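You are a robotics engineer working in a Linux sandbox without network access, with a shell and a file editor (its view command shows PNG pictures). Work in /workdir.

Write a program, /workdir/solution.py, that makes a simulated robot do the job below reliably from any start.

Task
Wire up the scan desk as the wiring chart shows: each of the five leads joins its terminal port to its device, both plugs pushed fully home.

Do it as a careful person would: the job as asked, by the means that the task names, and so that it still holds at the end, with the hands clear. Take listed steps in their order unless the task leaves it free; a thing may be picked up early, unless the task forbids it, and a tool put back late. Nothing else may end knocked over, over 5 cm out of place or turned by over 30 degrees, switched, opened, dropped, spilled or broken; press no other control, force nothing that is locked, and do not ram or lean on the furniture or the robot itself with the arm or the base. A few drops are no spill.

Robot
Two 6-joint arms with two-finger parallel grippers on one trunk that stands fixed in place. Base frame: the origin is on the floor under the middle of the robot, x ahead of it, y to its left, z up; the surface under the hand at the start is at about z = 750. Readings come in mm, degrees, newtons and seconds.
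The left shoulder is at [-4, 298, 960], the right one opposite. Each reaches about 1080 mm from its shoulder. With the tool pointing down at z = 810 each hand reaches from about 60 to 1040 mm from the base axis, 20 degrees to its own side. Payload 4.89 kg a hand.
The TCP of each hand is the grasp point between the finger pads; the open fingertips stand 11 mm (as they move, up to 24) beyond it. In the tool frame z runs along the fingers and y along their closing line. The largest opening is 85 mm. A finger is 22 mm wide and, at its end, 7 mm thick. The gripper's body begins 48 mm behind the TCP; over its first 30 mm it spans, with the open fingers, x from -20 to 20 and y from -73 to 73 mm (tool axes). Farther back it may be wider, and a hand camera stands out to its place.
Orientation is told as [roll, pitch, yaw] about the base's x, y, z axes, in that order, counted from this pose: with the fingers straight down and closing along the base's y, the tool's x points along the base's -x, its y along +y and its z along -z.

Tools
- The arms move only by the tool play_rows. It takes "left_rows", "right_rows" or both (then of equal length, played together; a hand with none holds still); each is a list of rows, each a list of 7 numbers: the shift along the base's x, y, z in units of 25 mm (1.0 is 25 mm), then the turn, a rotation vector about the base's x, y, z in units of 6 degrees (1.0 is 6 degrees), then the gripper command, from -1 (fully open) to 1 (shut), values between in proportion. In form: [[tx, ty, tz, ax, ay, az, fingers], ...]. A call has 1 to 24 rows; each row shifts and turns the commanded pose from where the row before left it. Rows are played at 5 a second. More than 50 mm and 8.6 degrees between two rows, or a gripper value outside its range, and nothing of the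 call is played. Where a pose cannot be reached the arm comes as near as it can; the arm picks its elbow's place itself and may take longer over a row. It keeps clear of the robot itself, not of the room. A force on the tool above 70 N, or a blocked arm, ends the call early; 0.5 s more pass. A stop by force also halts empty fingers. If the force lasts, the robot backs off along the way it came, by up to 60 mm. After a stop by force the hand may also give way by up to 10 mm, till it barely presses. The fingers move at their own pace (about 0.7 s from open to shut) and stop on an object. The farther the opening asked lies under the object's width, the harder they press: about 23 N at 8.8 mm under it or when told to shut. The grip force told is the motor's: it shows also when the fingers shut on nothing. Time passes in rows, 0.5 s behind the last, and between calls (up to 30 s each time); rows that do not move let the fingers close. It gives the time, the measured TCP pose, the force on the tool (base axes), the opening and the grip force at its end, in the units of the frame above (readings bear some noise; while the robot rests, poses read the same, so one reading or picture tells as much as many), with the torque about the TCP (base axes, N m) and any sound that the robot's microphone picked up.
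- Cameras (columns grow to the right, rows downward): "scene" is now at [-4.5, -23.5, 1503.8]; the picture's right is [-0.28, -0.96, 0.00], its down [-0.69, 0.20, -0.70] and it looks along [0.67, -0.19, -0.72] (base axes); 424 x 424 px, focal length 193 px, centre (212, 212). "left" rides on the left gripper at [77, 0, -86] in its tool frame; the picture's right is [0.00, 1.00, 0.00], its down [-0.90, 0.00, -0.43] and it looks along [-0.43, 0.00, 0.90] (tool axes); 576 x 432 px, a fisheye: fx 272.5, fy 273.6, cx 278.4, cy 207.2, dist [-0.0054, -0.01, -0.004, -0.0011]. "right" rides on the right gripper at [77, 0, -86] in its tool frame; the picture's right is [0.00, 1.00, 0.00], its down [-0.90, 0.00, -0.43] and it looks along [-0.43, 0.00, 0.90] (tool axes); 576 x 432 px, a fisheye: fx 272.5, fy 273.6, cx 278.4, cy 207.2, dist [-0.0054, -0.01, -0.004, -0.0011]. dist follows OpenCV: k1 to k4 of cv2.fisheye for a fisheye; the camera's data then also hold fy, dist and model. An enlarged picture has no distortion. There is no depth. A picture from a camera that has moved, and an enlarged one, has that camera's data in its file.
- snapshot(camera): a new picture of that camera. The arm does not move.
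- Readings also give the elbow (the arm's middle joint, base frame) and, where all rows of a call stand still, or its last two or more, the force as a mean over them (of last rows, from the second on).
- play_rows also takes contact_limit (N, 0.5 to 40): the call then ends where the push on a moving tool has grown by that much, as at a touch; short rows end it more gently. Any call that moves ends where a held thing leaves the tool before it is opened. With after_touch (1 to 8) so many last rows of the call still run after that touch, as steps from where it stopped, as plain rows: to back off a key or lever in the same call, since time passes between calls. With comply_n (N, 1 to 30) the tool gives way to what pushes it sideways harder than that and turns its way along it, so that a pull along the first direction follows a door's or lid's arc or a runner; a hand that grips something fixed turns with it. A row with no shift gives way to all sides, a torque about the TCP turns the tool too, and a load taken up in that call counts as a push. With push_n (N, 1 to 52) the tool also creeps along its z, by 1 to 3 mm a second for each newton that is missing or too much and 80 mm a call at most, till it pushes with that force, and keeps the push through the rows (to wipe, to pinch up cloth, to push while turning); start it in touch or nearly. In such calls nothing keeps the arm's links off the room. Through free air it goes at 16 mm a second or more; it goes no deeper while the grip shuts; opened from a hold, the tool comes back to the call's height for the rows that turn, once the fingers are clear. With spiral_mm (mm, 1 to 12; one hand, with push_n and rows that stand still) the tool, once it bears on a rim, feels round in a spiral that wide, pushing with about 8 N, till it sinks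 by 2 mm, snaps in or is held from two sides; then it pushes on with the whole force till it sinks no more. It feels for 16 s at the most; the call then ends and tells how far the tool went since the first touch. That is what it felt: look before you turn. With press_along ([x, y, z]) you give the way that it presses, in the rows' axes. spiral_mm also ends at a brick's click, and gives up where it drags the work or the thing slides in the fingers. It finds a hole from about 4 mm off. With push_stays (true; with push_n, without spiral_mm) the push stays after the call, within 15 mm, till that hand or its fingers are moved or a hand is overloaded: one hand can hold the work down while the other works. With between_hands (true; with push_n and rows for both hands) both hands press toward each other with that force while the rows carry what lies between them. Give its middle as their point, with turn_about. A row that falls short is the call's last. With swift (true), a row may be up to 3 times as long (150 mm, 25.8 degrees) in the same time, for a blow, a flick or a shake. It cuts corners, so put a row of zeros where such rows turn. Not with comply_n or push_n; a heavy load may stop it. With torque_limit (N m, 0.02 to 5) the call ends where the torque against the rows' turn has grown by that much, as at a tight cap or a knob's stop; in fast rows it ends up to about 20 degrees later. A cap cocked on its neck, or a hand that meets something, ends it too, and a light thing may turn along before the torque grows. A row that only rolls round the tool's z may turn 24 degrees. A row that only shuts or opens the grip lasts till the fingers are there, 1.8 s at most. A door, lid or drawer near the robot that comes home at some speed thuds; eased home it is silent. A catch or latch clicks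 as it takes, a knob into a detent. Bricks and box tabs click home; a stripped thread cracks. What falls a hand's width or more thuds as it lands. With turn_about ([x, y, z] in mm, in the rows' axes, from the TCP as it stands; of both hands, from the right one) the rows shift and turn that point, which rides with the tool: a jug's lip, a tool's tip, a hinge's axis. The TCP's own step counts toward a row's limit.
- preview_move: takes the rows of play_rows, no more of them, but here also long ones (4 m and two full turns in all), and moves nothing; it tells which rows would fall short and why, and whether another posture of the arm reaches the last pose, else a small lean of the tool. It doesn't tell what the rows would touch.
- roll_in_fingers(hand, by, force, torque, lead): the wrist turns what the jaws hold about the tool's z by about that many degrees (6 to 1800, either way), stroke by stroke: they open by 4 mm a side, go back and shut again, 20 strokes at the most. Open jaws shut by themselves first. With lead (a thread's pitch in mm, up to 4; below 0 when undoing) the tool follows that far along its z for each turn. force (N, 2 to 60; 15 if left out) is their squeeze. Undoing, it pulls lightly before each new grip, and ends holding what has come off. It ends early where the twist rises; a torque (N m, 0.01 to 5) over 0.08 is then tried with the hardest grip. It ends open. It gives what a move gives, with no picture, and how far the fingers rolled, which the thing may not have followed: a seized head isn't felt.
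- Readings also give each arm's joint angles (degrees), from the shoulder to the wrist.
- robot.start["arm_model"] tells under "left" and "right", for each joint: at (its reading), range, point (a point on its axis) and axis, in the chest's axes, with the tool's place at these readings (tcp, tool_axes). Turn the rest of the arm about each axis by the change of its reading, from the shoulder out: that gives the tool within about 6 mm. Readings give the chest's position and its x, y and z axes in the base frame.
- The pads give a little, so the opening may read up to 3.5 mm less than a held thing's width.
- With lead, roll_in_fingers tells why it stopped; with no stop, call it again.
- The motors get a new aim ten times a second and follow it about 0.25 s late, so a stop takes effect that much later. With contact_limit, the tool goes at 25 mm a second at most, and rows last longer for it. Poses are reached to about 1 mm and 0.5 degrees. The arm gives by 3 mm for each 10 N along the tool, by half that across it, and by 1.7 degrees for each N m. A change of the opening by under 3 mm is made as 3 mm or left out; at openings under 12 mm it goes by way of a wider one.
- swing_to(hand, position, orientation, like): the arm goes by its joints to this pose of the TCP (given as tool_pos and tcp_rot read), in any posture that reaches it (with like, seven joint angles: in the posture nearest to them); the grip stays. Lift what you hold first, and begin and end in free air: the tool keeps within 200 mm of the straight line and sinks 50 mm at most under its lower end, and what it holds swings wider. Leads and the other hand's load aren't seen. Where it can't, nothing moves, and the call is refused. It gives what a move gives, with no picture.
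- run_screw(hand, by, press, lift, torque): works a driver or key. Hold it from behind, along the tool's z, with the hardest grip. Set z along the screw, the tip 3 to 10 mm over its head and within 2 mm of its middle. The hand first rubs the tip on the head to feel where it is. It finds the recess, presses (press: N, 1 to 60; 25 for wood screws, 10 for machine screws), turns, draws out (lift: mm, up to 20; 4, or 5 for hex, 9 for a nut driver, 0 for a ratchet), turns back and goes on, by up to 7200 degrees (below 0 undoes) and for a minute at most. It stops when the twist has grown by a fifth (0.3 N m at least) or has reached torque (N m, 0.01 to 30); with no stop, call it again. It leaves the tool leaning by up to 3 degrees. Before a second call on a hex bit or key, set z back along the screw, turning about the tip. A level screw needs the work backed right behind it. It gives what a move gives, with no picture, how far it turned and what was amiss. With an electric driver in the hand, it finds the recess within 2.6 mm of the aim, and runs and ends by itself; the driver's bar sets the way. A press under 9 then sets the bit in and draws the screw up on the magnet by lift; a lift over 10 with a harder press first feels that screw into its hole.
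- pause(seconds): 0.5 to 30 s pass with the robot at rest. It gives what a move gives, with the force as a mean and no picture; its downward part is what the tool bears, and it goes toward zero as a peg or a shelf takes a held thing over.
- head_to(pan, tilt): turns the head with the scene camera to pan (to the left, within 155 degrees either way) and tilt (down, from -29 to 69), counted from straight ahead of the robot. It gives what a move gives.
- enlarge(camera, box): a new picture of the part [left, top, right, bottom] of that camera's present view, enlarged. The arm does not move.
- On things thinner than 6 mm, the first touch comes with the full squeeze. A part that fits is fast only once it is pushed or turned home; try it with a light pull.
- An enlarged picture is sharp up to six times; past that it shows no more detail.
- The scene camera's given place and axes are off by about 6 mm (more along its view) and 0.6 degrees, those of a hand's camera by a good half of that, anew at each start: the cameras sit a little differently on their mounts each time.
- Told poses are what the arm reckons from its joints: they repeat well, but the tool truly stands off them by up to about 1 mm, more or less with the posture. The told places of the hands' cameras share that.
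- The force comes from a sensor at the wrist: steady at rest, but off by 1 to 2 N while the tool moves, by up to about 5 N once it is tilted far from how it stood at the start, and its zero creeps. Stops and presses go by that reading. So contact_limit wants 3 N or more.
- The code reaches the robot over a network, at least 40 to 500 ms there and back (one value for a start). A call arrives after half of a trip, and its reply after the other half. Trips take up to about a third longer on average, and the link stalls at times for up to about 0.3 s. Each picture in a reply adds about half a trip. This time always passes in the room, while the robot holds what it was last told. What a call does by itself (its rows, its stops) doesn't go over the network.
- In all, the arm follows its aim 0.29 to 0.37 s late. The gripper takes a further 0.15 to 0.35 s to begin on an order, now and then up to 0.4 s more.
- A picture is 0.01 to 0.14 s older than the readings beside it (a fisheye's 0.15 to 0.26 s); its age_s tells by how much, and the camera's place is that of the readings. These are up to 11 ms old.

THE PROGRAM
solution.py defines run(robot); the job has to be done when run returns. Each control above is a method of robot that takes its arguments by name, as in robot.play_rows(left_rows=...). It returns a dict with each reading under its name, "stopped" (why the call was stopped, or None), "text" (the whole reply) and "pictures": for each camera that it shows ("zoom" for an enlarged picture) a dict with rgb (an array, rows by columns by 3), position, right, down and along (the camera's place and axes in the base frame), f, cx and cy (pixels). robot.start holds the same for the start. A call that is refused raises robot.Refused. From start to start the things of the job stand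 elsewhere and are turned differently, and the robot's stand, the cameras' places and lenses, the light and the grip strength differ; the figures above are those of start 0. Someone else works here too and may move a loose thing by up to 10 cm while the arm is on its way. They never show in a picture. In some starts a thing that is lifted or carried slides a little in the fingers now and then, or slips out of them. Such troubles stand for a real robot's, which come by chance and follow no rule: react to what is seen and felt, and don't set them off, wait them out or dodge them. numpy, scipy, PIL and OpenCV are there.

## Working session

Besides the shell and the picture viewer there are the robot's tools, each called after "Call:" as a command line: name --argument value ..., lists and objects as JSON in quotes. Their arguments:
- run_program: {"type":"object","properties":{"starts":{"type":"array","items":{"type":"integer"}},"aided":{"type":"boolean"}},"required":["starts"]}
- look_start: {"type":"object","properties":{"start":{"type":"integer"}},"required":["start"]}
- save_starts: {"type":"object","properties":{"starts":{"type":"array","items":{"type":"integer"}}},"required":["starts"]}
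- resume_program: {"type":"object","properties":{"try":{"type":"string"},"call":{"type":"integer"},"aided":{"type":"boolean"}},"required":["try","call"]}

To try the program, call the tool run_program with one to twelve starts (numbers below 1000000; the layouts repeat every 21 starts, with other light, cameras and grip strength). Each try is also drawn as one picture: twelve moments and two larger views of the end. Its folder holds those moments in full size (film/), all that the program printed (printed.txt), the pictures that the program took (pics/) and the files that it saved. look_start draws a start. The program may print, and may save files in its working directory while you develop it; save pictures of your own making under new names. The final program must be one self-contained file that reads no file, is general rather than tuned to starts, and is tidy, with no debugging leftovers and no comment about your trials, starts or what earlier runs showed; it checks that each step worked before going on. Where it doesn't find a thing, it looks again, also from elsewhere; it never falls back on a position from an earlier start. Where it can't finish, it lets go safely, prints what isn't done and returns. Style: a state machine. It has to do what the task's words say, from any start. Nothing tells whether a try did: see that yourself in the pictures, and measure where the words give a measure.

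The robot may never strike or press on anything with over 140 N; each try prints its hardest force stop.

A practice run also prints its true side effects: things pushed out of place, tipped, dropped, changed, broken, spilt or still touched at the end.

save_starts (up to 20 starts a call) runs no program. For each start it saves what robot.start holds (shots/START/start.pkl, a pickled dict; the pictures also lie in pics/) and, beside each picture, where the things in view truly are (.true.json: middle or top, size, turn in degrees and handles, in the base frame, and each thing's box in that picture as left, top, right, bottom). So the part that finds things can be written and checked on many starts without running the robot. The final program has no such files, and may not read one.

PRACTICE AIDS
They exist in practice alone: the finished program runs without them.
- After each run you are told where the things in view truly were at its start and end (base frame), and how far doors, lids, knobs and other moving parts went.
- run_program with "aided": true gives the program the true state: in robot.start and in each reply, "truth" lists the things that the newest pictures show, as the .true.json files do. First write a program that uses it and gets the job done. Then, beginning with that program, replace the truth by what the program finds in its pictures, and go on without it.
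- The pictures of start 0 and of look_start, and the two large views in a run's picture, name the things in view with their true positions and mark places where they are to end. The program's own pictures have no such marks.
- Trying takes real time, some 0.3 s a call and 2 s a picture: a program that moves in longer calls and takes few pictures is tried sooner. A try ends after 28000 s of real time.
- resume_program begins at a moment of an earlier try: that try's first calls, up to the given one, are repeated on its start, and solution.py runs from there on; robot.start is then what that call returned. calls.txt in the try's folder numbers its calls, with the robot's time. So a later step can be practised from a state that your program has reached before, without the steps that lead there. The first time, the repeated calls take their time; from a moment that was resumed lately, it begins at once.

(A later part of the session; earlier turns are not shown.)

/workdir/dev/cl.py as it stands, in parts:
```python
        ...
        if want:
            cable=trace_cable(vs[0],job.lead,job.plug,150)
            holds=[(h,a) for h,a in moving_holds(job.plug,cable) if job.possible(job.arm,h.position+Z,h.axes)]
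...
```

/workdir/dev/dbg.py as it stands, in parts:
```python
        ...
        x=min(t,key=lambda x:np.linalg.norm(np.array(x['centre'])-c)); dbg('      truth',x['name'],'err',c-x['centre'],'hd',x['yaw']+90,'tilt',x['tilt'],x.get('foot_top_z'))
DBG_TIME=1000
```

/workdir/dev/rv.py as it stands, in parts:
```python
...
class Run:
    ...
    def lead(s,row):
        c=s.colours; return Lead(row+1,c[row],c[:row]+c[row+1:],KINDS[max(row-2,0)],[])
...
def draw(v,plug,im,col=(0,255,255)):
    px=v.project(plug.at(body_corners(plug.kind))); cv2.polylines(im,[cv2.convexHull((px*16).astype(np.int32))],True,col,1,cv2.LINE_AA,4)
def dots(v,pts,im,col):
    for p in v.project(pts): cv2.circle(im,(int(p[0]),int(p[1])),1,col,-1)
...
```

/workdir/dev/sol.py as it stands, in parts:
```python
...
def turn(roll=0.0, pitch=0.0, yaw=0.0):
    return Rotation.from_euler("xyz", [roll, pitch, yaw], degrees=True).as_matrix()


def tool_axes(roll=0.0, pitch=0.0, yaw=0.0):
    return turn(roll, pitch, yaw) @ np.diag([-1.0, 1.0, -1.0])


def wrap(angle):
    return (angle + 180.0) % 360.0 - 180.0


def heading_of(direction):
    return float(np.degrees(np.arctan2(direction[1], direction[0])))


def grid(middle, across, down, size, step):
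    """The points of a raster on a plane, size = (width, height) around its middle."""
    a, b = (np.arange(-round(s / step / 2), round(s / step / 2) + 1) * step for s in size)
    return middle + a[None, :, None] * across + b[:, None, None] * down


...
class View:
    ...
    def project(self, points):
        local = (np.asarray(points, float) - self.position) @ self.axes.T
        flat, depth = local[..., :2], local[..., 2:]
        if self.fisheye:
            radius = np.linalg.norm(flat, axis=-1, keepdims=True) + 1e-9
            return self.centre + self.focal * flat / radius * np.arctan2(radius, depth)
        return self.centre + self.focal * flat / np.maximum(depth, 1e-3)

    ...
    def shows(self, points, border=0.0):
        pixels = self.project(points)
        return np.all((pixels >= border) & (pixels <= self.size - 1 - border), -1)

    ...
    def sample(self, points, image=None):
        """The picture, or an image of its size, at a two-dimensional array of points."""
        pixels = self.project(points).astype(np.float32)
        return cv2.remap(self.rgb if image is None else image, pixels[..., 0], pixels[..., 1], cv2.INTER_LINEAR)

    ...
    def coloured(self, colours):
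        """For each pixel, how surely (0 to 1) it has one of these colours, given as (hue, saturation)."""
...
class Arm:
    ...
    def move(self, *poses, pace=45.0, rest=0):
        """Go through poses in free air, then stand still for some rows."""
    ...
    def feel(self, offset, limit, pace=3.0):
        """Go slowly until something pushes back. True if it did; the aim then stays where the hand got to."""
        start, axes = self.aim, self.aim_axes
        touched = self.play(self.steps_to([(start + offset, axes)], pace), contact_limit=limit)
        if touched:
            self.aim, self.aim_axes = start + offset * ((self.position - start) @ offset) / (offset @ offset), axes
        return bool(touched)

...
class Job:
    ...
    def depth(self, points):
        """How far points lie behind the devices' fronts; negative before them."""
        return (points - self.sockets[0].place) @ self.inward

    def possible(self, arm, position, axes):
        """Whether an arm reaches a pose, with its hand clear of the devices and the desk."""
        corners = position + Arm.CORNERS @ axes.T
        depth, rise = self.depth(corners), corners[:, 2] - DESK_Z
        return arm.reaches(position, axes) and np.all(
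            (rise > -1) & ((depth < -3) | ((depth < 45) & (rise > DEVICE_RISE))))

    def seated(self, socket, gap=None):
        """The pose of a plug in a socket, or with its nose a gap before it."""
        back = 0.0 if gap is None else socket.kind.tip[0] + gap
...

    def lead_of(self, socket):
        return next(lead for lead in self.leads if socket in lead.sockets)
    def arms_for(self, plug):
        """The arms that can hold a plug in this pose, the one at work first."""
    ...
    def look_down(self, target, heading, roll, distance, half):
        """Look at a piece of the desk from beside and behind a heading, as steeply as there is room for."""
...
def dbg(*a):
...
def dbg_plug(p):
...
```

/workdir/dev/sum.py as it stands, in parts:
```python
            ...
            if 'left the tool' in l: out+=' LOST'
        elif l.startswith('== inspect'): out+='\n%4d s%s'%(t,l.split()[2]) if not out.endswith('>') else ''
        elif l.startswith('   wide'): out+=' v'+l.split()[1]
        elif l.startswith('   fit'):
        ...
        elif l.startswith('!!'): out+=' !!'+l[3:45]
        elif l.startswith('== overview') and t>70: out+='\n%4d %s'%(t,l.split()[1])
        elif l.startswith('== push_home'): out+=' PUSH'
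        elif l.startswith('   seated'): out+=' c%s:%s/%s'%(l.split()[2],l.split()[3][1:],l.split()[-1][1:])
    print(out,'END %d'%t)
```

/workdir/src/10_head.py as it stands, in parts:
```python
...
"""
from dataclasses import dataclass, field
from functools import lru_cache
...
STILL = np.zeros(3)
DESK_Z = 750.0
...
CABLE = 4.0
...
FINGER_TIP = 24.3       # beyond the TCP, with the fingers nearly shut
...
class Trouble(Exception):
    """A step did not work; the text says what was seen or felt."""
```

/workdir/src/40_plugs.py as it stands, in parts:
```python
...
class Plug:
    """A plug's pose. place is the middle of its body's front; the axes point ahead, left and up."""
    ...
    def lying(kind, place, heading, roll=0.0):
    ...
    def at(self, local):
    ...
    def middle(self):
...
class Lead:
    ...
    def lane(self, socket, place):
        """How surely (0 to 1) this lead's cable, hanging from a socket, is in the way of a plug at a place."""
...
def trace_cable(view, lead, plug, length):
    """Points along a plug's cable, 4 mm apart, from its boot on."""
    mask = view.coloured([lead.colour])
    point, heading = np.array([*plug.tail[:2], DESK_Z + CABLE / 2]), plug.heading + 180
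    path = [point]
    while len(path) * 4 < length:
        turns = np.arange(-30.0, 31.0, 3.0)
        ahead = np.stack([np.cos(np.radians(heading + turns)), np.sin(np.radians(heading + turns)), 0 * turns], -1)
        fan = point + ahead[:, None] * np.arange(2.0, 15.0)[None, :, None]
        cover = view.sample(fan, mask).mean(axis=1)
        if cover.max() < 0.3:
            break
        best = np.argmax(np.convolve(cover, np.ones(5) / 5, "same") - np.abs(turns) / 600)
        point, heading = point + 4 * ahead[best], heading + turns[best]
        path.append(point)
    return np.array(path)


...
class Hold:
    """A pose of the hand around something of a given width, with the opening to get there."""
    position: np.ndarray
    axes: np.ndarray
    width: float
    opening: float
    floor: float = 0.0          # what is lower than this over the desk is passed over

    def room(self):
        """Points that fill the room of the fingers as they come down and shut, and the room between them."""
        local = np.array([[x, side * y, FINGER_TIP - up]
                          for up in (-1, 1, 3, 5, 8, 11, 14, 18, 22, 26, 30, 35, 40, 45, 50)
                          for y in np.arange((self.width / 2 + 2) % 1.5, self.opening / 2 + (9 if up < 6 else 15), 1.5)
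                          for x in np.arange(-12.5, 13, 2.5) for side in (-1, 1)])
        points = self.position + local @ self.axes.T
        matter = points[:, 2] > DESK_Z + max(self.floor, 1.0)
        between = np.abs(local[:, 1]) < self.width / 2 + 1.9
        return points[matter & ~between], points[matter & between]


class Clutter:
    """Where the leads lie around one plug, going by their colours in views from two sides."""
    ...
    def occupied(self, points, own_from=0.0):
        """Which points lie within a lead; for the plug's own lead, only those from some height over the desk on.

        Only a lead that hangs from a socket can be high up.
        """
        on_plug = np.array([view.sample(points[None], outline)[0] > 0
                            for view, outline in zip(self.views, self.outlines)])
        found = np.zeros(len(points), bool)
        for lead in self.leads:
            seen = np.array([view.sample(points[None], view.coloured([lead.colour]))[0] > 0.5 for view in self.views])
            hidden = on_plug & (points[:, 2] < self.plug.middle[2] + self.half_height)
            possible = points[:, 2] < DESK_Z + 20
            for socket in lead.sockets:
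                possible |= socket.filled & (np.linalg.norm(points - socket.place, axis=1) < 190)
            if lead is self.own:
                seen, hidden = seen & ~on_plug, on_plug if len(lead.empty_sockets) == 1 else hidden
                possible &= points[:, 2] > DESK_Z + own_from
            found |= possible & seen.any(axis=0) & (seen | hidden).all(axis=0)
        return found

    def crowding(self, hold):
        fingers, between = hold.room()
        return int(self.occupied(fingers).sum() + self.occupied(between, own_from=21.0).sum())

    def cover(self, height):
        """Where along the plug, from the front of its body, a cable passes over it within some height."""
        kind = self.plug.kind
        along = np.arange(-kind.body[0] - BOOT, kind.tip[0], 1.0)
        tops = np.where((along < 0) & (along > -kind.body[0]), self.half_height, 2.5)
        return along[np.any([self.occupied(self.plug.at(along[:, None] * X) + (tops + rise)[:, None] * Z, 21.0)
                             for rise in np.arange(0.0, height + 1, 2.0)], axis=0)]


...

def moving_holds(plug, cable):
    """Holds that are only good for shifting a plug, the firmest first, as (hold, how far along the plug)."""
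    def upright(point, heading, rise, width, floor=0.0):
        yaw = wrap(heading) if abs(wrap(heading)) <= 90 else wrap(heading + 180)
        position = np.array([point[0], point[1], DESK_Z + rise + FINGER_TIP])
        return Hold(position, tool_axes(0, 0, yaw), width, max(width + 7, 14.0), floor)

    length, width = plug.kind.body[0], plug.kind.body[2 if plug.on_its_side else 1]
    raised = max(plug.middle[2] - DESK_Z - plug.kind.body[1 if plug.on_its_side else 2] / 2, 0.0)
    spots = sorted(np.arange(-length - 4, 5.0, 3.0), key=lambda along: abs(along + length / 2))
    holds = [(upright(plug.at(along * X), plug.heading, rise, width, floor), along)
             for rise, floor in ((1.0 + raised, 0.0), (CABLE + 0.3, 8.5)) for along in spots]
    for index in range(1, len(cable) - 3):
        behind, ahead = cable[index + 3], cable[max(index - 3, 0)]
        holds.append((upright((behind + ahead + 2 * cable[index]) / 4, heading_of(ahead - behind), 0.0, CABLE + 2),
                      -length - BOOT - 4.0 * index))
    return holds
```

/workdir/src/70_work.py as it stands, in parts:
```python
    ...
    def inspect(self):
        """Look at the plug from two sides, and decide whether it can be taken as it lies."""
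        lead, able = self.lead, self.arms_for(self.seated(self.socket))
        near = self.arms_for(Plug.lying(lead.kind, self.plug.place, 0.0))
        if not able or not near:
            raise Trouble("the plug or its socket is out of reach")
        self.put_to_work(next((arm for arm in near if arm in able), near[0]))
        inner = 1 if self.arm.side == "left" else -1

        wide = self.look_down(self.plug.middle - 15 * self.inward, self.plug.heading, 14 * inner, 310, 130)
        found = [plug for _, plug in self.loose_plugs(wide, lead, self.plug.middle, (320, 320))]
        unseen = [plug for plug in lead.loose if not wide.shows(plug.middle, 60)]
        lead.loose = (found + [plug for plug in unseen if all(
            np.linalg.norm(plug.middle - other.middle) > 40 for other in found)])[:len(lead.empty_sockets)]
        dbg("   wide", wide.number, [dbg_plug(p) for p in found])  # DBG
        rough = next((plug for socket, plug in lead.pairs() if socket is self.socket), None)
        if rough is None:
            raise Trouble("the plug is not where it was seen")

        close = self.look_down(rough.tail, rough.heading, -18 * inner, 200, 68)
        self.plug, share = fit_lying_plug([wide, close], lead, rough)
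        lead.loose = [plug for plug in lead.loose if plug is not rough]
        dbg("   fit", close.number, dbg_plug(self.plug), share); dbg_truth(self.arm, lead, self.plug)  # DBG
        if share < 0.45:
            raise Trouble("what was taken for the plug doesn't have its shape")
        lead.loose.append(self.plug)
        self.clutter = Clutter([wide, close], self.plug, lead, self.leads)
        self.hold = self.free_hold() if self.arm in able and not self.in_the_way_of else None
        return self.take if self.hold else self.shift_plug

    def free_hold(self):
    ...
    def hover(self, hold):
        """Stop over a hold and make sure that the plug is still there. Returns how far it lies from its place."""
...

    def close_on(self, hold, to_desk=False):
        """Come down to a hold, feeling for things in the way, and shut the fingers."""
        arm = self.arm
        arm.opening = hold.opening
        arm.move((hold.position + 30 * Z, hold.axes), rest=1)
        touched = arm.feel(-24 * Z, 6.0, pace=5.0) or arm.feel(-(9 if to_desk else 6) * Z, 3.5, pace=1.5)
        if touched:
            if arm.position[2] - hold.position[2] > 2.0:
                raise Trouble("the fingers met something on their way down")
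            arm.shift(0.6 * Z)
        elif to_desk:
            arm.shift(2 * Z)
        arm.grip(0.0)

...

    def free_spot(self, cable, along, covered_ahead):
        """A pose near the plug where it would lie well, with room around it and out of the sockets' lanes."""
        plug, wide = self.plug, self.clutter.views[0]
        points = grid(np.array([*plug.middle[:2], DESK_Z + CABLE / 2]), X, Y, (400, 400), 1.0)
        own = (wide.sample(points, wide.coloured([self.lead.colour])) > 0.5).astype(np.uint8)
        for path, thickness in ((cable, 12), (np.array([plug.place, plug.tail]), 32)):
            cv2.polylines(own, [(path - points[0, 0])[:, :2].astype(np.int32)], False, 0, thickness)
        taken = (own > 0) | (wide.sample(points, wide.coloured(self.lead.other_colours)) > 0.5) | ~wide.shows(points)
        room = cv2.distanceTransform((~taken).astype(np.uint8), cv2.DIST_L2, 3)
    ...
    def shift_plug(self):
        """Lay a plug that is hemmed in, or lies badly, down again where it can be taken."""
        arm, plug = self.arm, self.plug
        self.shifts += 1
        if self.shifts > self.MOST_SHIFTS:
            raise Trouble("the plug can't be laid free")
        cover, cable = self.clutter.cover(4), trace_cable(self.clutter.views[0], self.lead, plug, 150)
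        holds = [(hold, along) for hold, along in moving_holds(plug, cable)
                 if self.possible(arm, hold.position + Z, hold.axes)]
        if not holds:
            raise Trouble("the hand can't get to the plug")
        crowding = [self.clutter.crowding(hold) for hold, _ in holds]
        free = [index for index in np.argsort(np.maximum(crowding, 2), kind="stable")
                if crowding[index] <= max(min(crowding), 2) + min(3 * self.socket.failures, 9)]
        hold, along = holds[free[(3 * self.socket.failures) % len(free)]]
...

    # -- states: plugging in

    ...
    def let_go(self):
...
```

View /tmp/o.png

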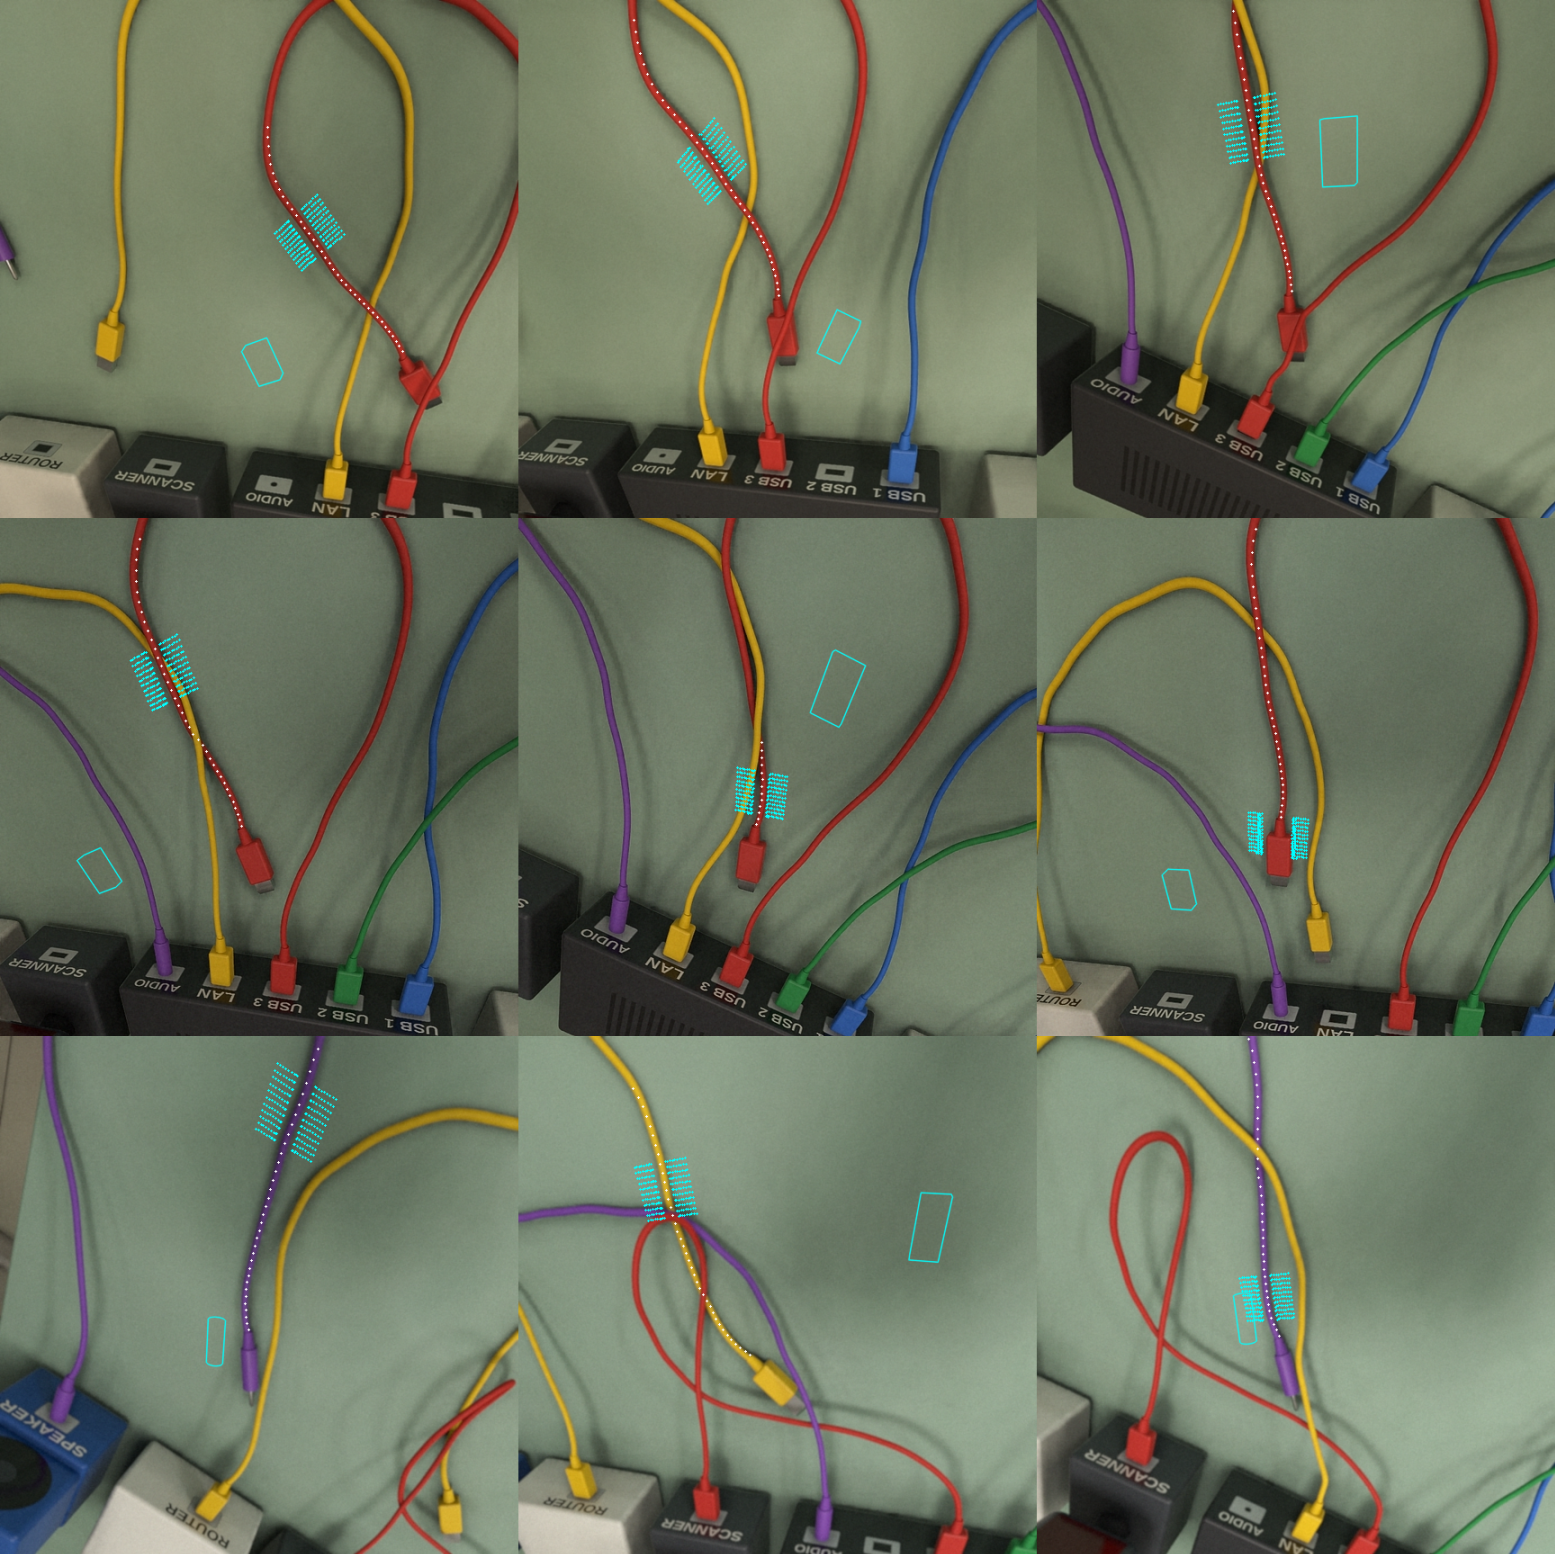

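```bash
cd /workdir && python - <<'E'
def sub(f,a,b):
    s=open(f).read(); assert s.count(a)==1,(f,a[:50],s.count(a)); open(f,'w').write(s.replace(a,b))
def cut(f,a,b,new):
    s=open(f).read(); i=s.index(a); j=s.index(b,i) if b else len(s); open(f,'w').write(s[:i]+new+s[j:])
f='src/40_plugs.py'
sub(f,'''        found = np.zeros(len(points), bool)
''','''        outside = np.array([~view.shows(points) for view in self.views])
        found = outside.all(axis=0)
''')
sub(f,'(seen | hidden).all(axis=0)','(seen | hidden | outside).all(axis=0)')
sub(f,'''    mask = view.coloured([lead.colour])
    point,''','''    mask = np.maximum(view.coloured([lead.colour]), 0.45 * view.coloured(lead.other_colours))
    point,''')
sub(f,'if cover.max() < 0.3:','if cover.max() < 0.25:')
sub(f,'''    floor: float = 0.0          # what is lower than this over the desk is passed over
''','''    floor: float = 0.0          # what is lower than this over the desk is passed over
    on_cable: bool = False
''')
sub(f,'''    def cover(self, height):''','''    def room_map(self, cable):
        """For the desk around the plug, the distance to the nearest other thing; as a function of points."""
        plug, view = self.plug, self.views[0]
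        points = grid(np.array([*plug.middle[:2], DESK_Z + CABLE / 2]), X, Y, (440, 440), 1.0)
        own = (view.sample(points, view.coloured([self.own.colour])) > 0.5).astype(np.uint8)
        for path, thickness in ((cable, 12), (np.array([plug.place, plug.tail]), 32)):
            cv2.polylines(own, [(path - points[0, 0])[:, :2].astype(np.int32)], False, 0, thickness)
        taken = (own > 0) | (view.sample(points, view.coloured(self.own.other_colours)) > 0.5) | ~view.shows(points)
        room = cv2.distanceTransform((~taken).astype(np.uint8), cv2.DIST_L2, 3)
        return lambda places: room[tuple(np.clip(places - points[0, 0], 0, 440).astype(int).T[1::-1])]

    def cover(self, height):''')
cut(f,'def moving_holds',None,'''def moving_holds(plug, cable):
    """Upright holds on a plug or its cable, which are only good for shifting it."""
    def upright(point, heading, rise, width, **more):
        yaw = wrap(heading) if abs(wrap(heading)) <= 90 else wrap(heading + 180)
        position = np.array([point[0], point[1], DESK_Z + rise + FINGER_TIP])
        return Hold(position, tool_axes(0, 0, yaw), width, max(width + 7, 14.0), **more)

    length, width = plug.kind.body[0], plug.kind.body[2 if plug.on_its_side else 1]
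    raised = max(plug.middle[2] - DESK_Z - plug.kind.body[1 if plug.on_its_side else 2] / 2, 0.0)
    holds = [upright(plug.at(along * X), plug.heading, rise, width, floor=floor)
             for rise, floor in ((1.0 + raised, 0.0), (CABLE + 0.3, 8.5)) for along in np.arange(-length - 4, 5.0, 3.0)]
    for index in range(1, len(cable) - 3):
        behind, ahead = cable[index + 3], cable[max(index - 3, 0)]
        holds.append(upright((behind + ahead + 2 * cable[index]) / 4, heading_of(ahead - behind), 0.0, CABLE + 2,
                             on_cable=True))
    return holds


def ways_to_shift(plug, hold):
    """Where a hold can take a plug, as (the hand's shift, its turn, the plug's new pose).

    A plug that is held by its cable can only be dragged, and swings in line as it follows.
    """
    arm = (plug.middle - hold.position) * [1, 1, 0]
    for shift in grid(STILL, X, Y, (240, 240), 10.0).reshape(-1, 3):
        distance, slant = np.linalg.norm(shift), wrap(heading_of(arm) - heading_of(-shift))
        if distance < 25 or (hold.on_cable and abs(slant) > 65):
            continue
        if hold.on_cable:
            trailing = 2 * np.arctan(np.tan(np.radians(slant) / 2) * np.exp(-distance / np.linalg.norm(arm)))
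            turns = [np.degrees(trailing) - slant]
        else:
            turns = {np.clip(heading - plug.heading, -80, 80) for heading in (-25.0, 0.0, 25.0)}
        for angle in turns:
            place = hold.position + shift + turn(0, 0, angle) @ (plug.place - hold.position)
            yield shift, angle, Plug.lying(plug.kind, place, plug.heading + angle)


''')
f='src/70_work.py'
cut(f,'    def free_spot(self','    # -- states: plugging in','''    def best_shift(self, hold, cable):
        """The way to shift the plug to where it lies well, with room around it and out of the sockets' lanes."""
        room, able = self.clutter.room_map(cable), self.arms_for(self.seated(self.socket))
        lanes = [(self.lead_of(socket), socket, 30 if socket is self.in_the_way_of else 10) for socket in self.sockets
                 if socket.filled or (self.in_the_way_of and socket is not self.socket)]
        anchors = [socket.place for socket in self.lead.sockets if socket.filled]
        best, choice = -np.inf, None
        for shift, angle, goal in ways_to_shift(self.plug, hold):
            if not (-270 < self.depth(goal.tail) and self.depth(goal.nose) < -35
                    and self.sockets[-1].place[1] - 40 < goal.middle[1] < self.sockets[0].place[1] + 60
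                    and all(np.linalg.norm(goal.tail - anchor) < 340 for anchor in anchors)):
                continue
            merit = (min(room(goal.at(np.linspace(-goal.kind.body[0] - 6, 4, 6)[:, None] * X)).min(), 34.0)
                     - 0.04 * np.linalg.norm(shift) - 0.05 * abs(angle) - 0.3 * max(abs(goal.heading) - 50, 0)
                     - sum(weight * lead.lane(socket, goal.middle) for lead, socket, weight in lanes))
            if merit > best:
                arms = self.arms_for(goal)
                merit -= 50 * (self.arm not in arms) + 20 * all(arm not in able for arm in arms)
                merit -= 0.1 * abs(goal.place[1] - self.socket.place[1]) * (self.arm not in able)
            if merit > best and hold.on_cable:
                merit -= min(0.2 * sum(self.clutter.crowding(replace(hold, position=hold.position + share * shift, floor=19.0))
                                       for share in (0.25, 0.5, 0.75, 1.0)), 25)
            if merit > best:
                best, choice = merit, (shift, angle, goal)
        dbg("   spot", best, choice and dbg_plug(choice[2]))  # DBG
        return choice

    def plan_shift(self):
        """A hold with room that is near the plug's middle, and the way to go with it. Failures bring others up."""
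        cable = trace_cable(self.clutter.views[0], self.lead, self.plug, 150)
        holds = [hold for hold in moving_holds(self.plug, cable) if self.possible(self.arm, hold.position + Z, hold.axes)]
        costs = np.array([self.clutter.crowding(hold) + np.linalg.norm((hold.position - self.plug.middle)[:2]) / 10
                          + (hold.floor > 0) + 3 * hold.on_cable for hold in holds])
        order = np.argsort(costs)
        good = np.sum(costs < costs.min(initial=np.inf) + 8)
        for index in (*np.roll(order[:good], -3 * self.socket.failures), *order[good:good + 10]):
            way = self.best_shift(holds[index], cable)
            if way:
                dbg("   holds", list(map(int, costs)), "take", float((holds[index].position - self.plug.place) @ self.plug.axes[:, 0]), "cost", costs[index], holds[index].floor)  # DBG
                return holds[index], *way
        raise Trouble("there is no way to shift the plug")

    def shift_plug(self):
        """Lay a plug that is hemmed in, in the way or lying badly down again where it can be taken."""
        arm, plug = self.arm, self.plug
        self.shifts += 1
        if self.shifts > self.MOST_SHIFTS:
            raise Trouble("the plug can't be laid free")
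        hold, shift, angle, goal = self.plan_shift()
        hold.position += self.hover(hold)
        self.close_on(hold)
        if not 1.0 < arm.width < hold.width + 5:
            raise Trouble(f"the fingers shut to {arm.width:.1f} mm, not on the lead")

        axes = turn(0, 0, angle) @ hold.axes
        if plug.on_its_side and not hold.on_cable:
            roll = (50.0 if arm.side == "right" else -50.0) * np.sign(goal.axes[0, 0])
            axes = Rotation.from_rotvec(roll * goal.axes[:, 0], degrees=True).as_matrix() @ axes
        end = arm.aim + shift + (FINGER_TIP - 5) * (hold.axes - axes)[:, 2]
        if hold.on_cable:
            arm.move((arm.aim + 8 * Z, hold.axes), (end + 12 * Z, axes), pace=10.0)
        else:
            clear = arm.aim + 3 * Z - 35 * plug.axes[:, 0] * np.any(self.clutter.cover(40) > -plug.kind.body[0])
            arm.move((clear, hold.axes), (clear + 50 * Z, hold.axes), (end + 53 * Z, axes), (end + 12 * Z, axes), pace=16.0)
        arm.feel(end + 0.5 * Z - arm.aim, 4.0)
        self.let_go()
        self.lead.loose = [goal if other is plug else other for other in self.lead.loose]
        self.plug = goal
        return self.overview if self.in_the_way_of else self.inspect

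''')
sub(f,'def close_on(self, hold, to_desk=False):','def close_on(self, hold):')
sub(f,'(9 if to_desk else 6)','(9 if hold.on_cable else 6)')
sub(f,'elif to_desk:','elif hold.on_cable:')
sub('src/10_head.py','import dataclass, field','import dataclass, field, replace')
s=open('dev/cl.py').read(); i=s.index("            cable=trace_cable"); j=s.index("    if ims:")
s=s[:i]+'''            import time; t=time.time(); sol.dbg=lambda *a:print('  ',*a) if 'holds' in a[0] else None
            hold,shift,angle,spot=job.plan_shift(); print('  time %.1f'%(time.time()-t)); sol.dbg=lambda *a:None
            im=vs[0].rgb.copy(); draw(vs[0],spot,im); dots(vs[0],hold.room()[0][:200],im,(0,255,255))
            p=hold.position-[0,0,FINGER_TIP]; cv2.arrowedLine(im,*[tuple(int(c) for c in vs[0].project(q)) for q in (p,p+shift)],(255,255,255),2); ims.append(im)
'''+s[j:]
open('dev/cl.py','w').write(s)
E
python dev/build.py lib;  (python dev/cl.py 015_start2 43 52 110 > /tmp/c1.txt 2>&1 & python dev/cl.py 015_start9 72 75 78 > /tmp/c2.txt 2>&1; python dev/cl.py 015_start11 66 74 109 >> /tmp/c2.txt 2>&1; wait); cat /tmp/c1.txt /tmp/c2.txt | sed -E 's/holds \[.*\]/holds/' | cut -c1-330; python -c "
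import cv2,numpy as np
cv2.imwrite('/tmp/o.png',cv2.resize(np.vstack([cv2.imread('/tmp/o_015_start%d.png'%s) for s in (2,9,11)]),None,fx=.75,fy=.75,interpolation=cv2.INTER_AREA))"
```

```text
015_start2 43 shift_plug free False (849.3 -270.7 754.0 | 0.2 10.1 37.9) 0.82 [271, 259] [-24.  -6.]
      holds take -172.16640703176236 cost 26.76047894321298 0.0
  time 2.1
015_start2 52 shift_plug free False (844.3 -274.1 755.0 | -0.0 0.0 4.4) 0.87 [244, 244] [-21.  -6.]
      holds take -135.20831862460105 cost 57.833360292922265 0.0
  time 2.3
015_start2 110 shift_plug free False (860.2 -272.6 755.0 | 0.0 0.0 24.8) 0.83 [227, 227] [-6.  1.]
      holds take -61.839412761872424 cost 30.790005822349443 0.0
  time 2.6
015_start9 72 shift_plug free False (848.7 -305.0 755.0 | 0.0 0.0 23.0) 0.87 [191, 185] 
      holds take -61.919814364810506 cost 62.79206008291087 0.0
  time 3.5
015_start9 75 shift_plug free False (852.3 -298.7 755.0 | -0.0 0.0 10.0) 0.93 [271, 255] [-38. -28.]
      holds take -57.93002508317336 cost 76.3929334957844 0.0
  time 2.4
015_start9 78 shift_plug free False (816.6 -373.4 755.0 | -0.0 -0.0 -5.9) 0.90 [91, 25] 
      holds take -28.999471541246137 cost 2.4999999996245124 8.5
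  time 0.6
015_start11 66 shift_plug free False (826.1 -590.7 755.5 | -0.0 0.0 34.8) 0.88 [55, 55] 
      holds take -140.1812416146299 cost 22.969774194331265 0.0
  time 5.1
015_start11 74 shift_plug free False (823.5 -406.7 756.5 | 0.0 0.0 50.5) 0.88 [119, 88] [ 5. 11.]
      holds take -43.94957652320394 cost 10.99545487521841 0.0
  time 4.2
015_start11 109 shift_plug free False (829.2 -376.0 755.5 | -0.0 0.0 35.6) 0.87 [114, 98] [-2. 11.]
      holds take -61.7750436687538 cost 7.778259011519426 0.0
  time 3.3
```

View /tmp/o.png

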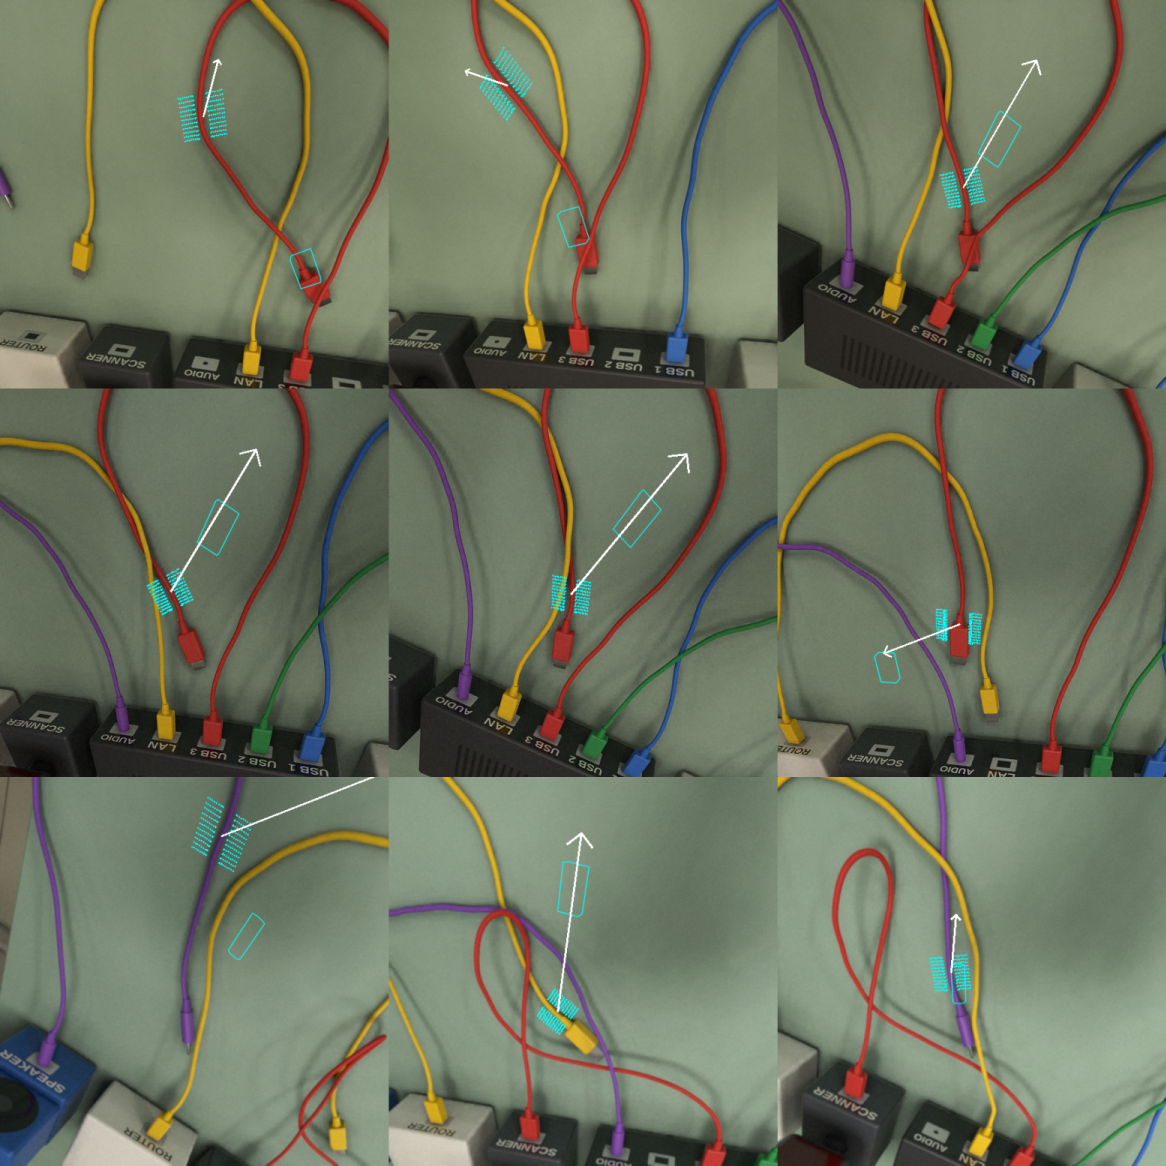

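```bash
cd /workdir && python - <<'E'
def sub(f,a,b):
    s=open(f).read(); assert s.count(a)==1,(f,a[:50],s.count(a)); open(f,'w').write(s.replace(a,b))
f='src/40_plugs.py'
sub(f,'found = outside.all(axis=0)','found = np.zeros(len(points), bool)')
sub(f,'self.lead, plug, 150)' if False else '''    def crowding(self, hold):''','''    def crowding(self, hold):''')
f='src/70_work.py'
sub(f,'''        cable = trace_cable(self.clutter.views[0], self.lead, self.plug, 150)
        holds = [hold for hold in moving_holds(self.plug, cable) if self.possible(self.arm, hold.position + Z, hold.axes)]
''','''        cable = trace_cable(self.clutter.views[0], self.lead, self.plug, 200)
        holds = [hold for hold in moving_holds(self.plug, cable) if self.possible(self.arm, hold.position + Z, hold.axes)
                 and self.clutter.views[0].shows(hold.position, 40)]
''')
sub(f,'''        return self.take if self.hold else self.shift_plug
''','''        if self.hold:
            return self.take
        behind = self.look_down(self.plug.at(-85 * X), self.plug.heading, -16 * inner, 310, 150)
        self.clutter = Clutter([behind, wide, close], self.plug, lead, self.leads)
        return self.shift_plug
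''')
sub(f,'''                                       for share in (0.25, 0.5, 0.75, 1.0)), 25)''','''                                       for share in (0.2, 0.4, 0.6, 0.8, 1.0)), 40)''')
sub(f,'min(0.2 * sum(','min(0.1 * sum(')
f='src/40_plugs.py'
sub(f,'''        plug, view = self.plug, self.views[0]
        points = grid(np.array([*plug.middle[:2], DESK_Z + CABLE / 2]), X, Y, (440, 440), 1.0)
        own = (view.sample(points, view.coloured([self.own.colour])) > 0.5).astype(np.uint8)
''','''        plug = self.plug
        points = grid(np.array([*plug.middle[:2], DESK_Z + CABLE / 2]), X, Y, (440, 440), 1.0)
        own, taken = (np.any([view.sample(points, view.coloured(colours)) > 0.5 for view in self.views], axis=0)
                      .astype(np.uint8) for colours in ([self.own.colour], self.own.other_colours))
''')
sub(f,'''        taken = (own > 0) | (view.sample(points, view.coloured(self.own.other_colours)) > 0.5) | ~view.shows(points)
        room = cv2.distanceTransform((~taken).astype(np.uint8), cv2.DIST_L2, 3)
''','''        free = np.any([view.shows(points) for view in self.views], axis=0) & (own + taken == 0)
        room = cv2.distanceTransform(free.astype(np.uint8), cv2.DIST_L2, 3)
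''')
s=open('dev/sum.py').read()
s=s.replace('''out+=' shift@'+l.split('take ')[1].split('.')[0]+('H' if l.endswith('8.50') else '')+'>\'''','''out+=' shift@'+l.split('take ')[1].split('.')[0]+('H' if l.endswith('8.50') else '')+'c'+l.split('cost ')[1].split('.')[0]+'>\'''')
s=s.replace('''        elif l.startswith('== overview') and t>70: out+='\\n%4d %s'%(t,l.split()[1])
''','''        elif l.startswith('   choice'): out+=' '; clear='' if l.endswith('[]') else 'clear%s:'%l.split()[1]
''').replace('''out+='\\n%4d s%s'%(t,l.split()[2]) if''','''out+='\\n%4d %ss%s'%(t,clear,l.split()[2]) if''').replace("st=''\n","st=''; clear=''\n")
s=s.replace("    print(out,'END %d'%t)","""    out=re.sub(r' r-?0 p-?0','',out); out=re.sub(r' t\\((0\\.\\d|1\\.[0-4]),\\d\\) a\\(0\\.[0-7],\\d\\) OK\\[.*?\\]',' ok',out); out=re.sub(r' c\\d:-?0\\.\\d/\\.[89]\\d| c\\d:1\\.\\d/\\.[89]\\d',' c',out)
    out=re.sub(r'\\n *\\d+ (s\\d) v\\d+ \\([^()]*\\) ok',r' \\1',out)
    print(out,'END %d'%t)""")
open('dev/sum.py','w').write(s)
E
sed -i 's/DBG_TIME=1000/DBG_TIME=1400/' dev/dbg.py; python dev/build.py dev; python dev/cl.py 015_start11 74 | cut -c1-200
```

```text
015_start11 74 shift_plug free False (823.5 -406.7 756.5 | 0.0 0.0 50.5) 0.88 [119, 88] [ 5. 11.]
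      holds [28, 41, 64, 78, 97, 121, 155, 201, 221, 236, 240, 237, 242, 33, 47, 61, 74, 92, 108, 123, 135, 148, 153, 160, 165, 169, 10, 22, 40, 69, 97, 119, 131, 134, 130, 121, 122, 116, 118, 120, 13
  time 5.0
```

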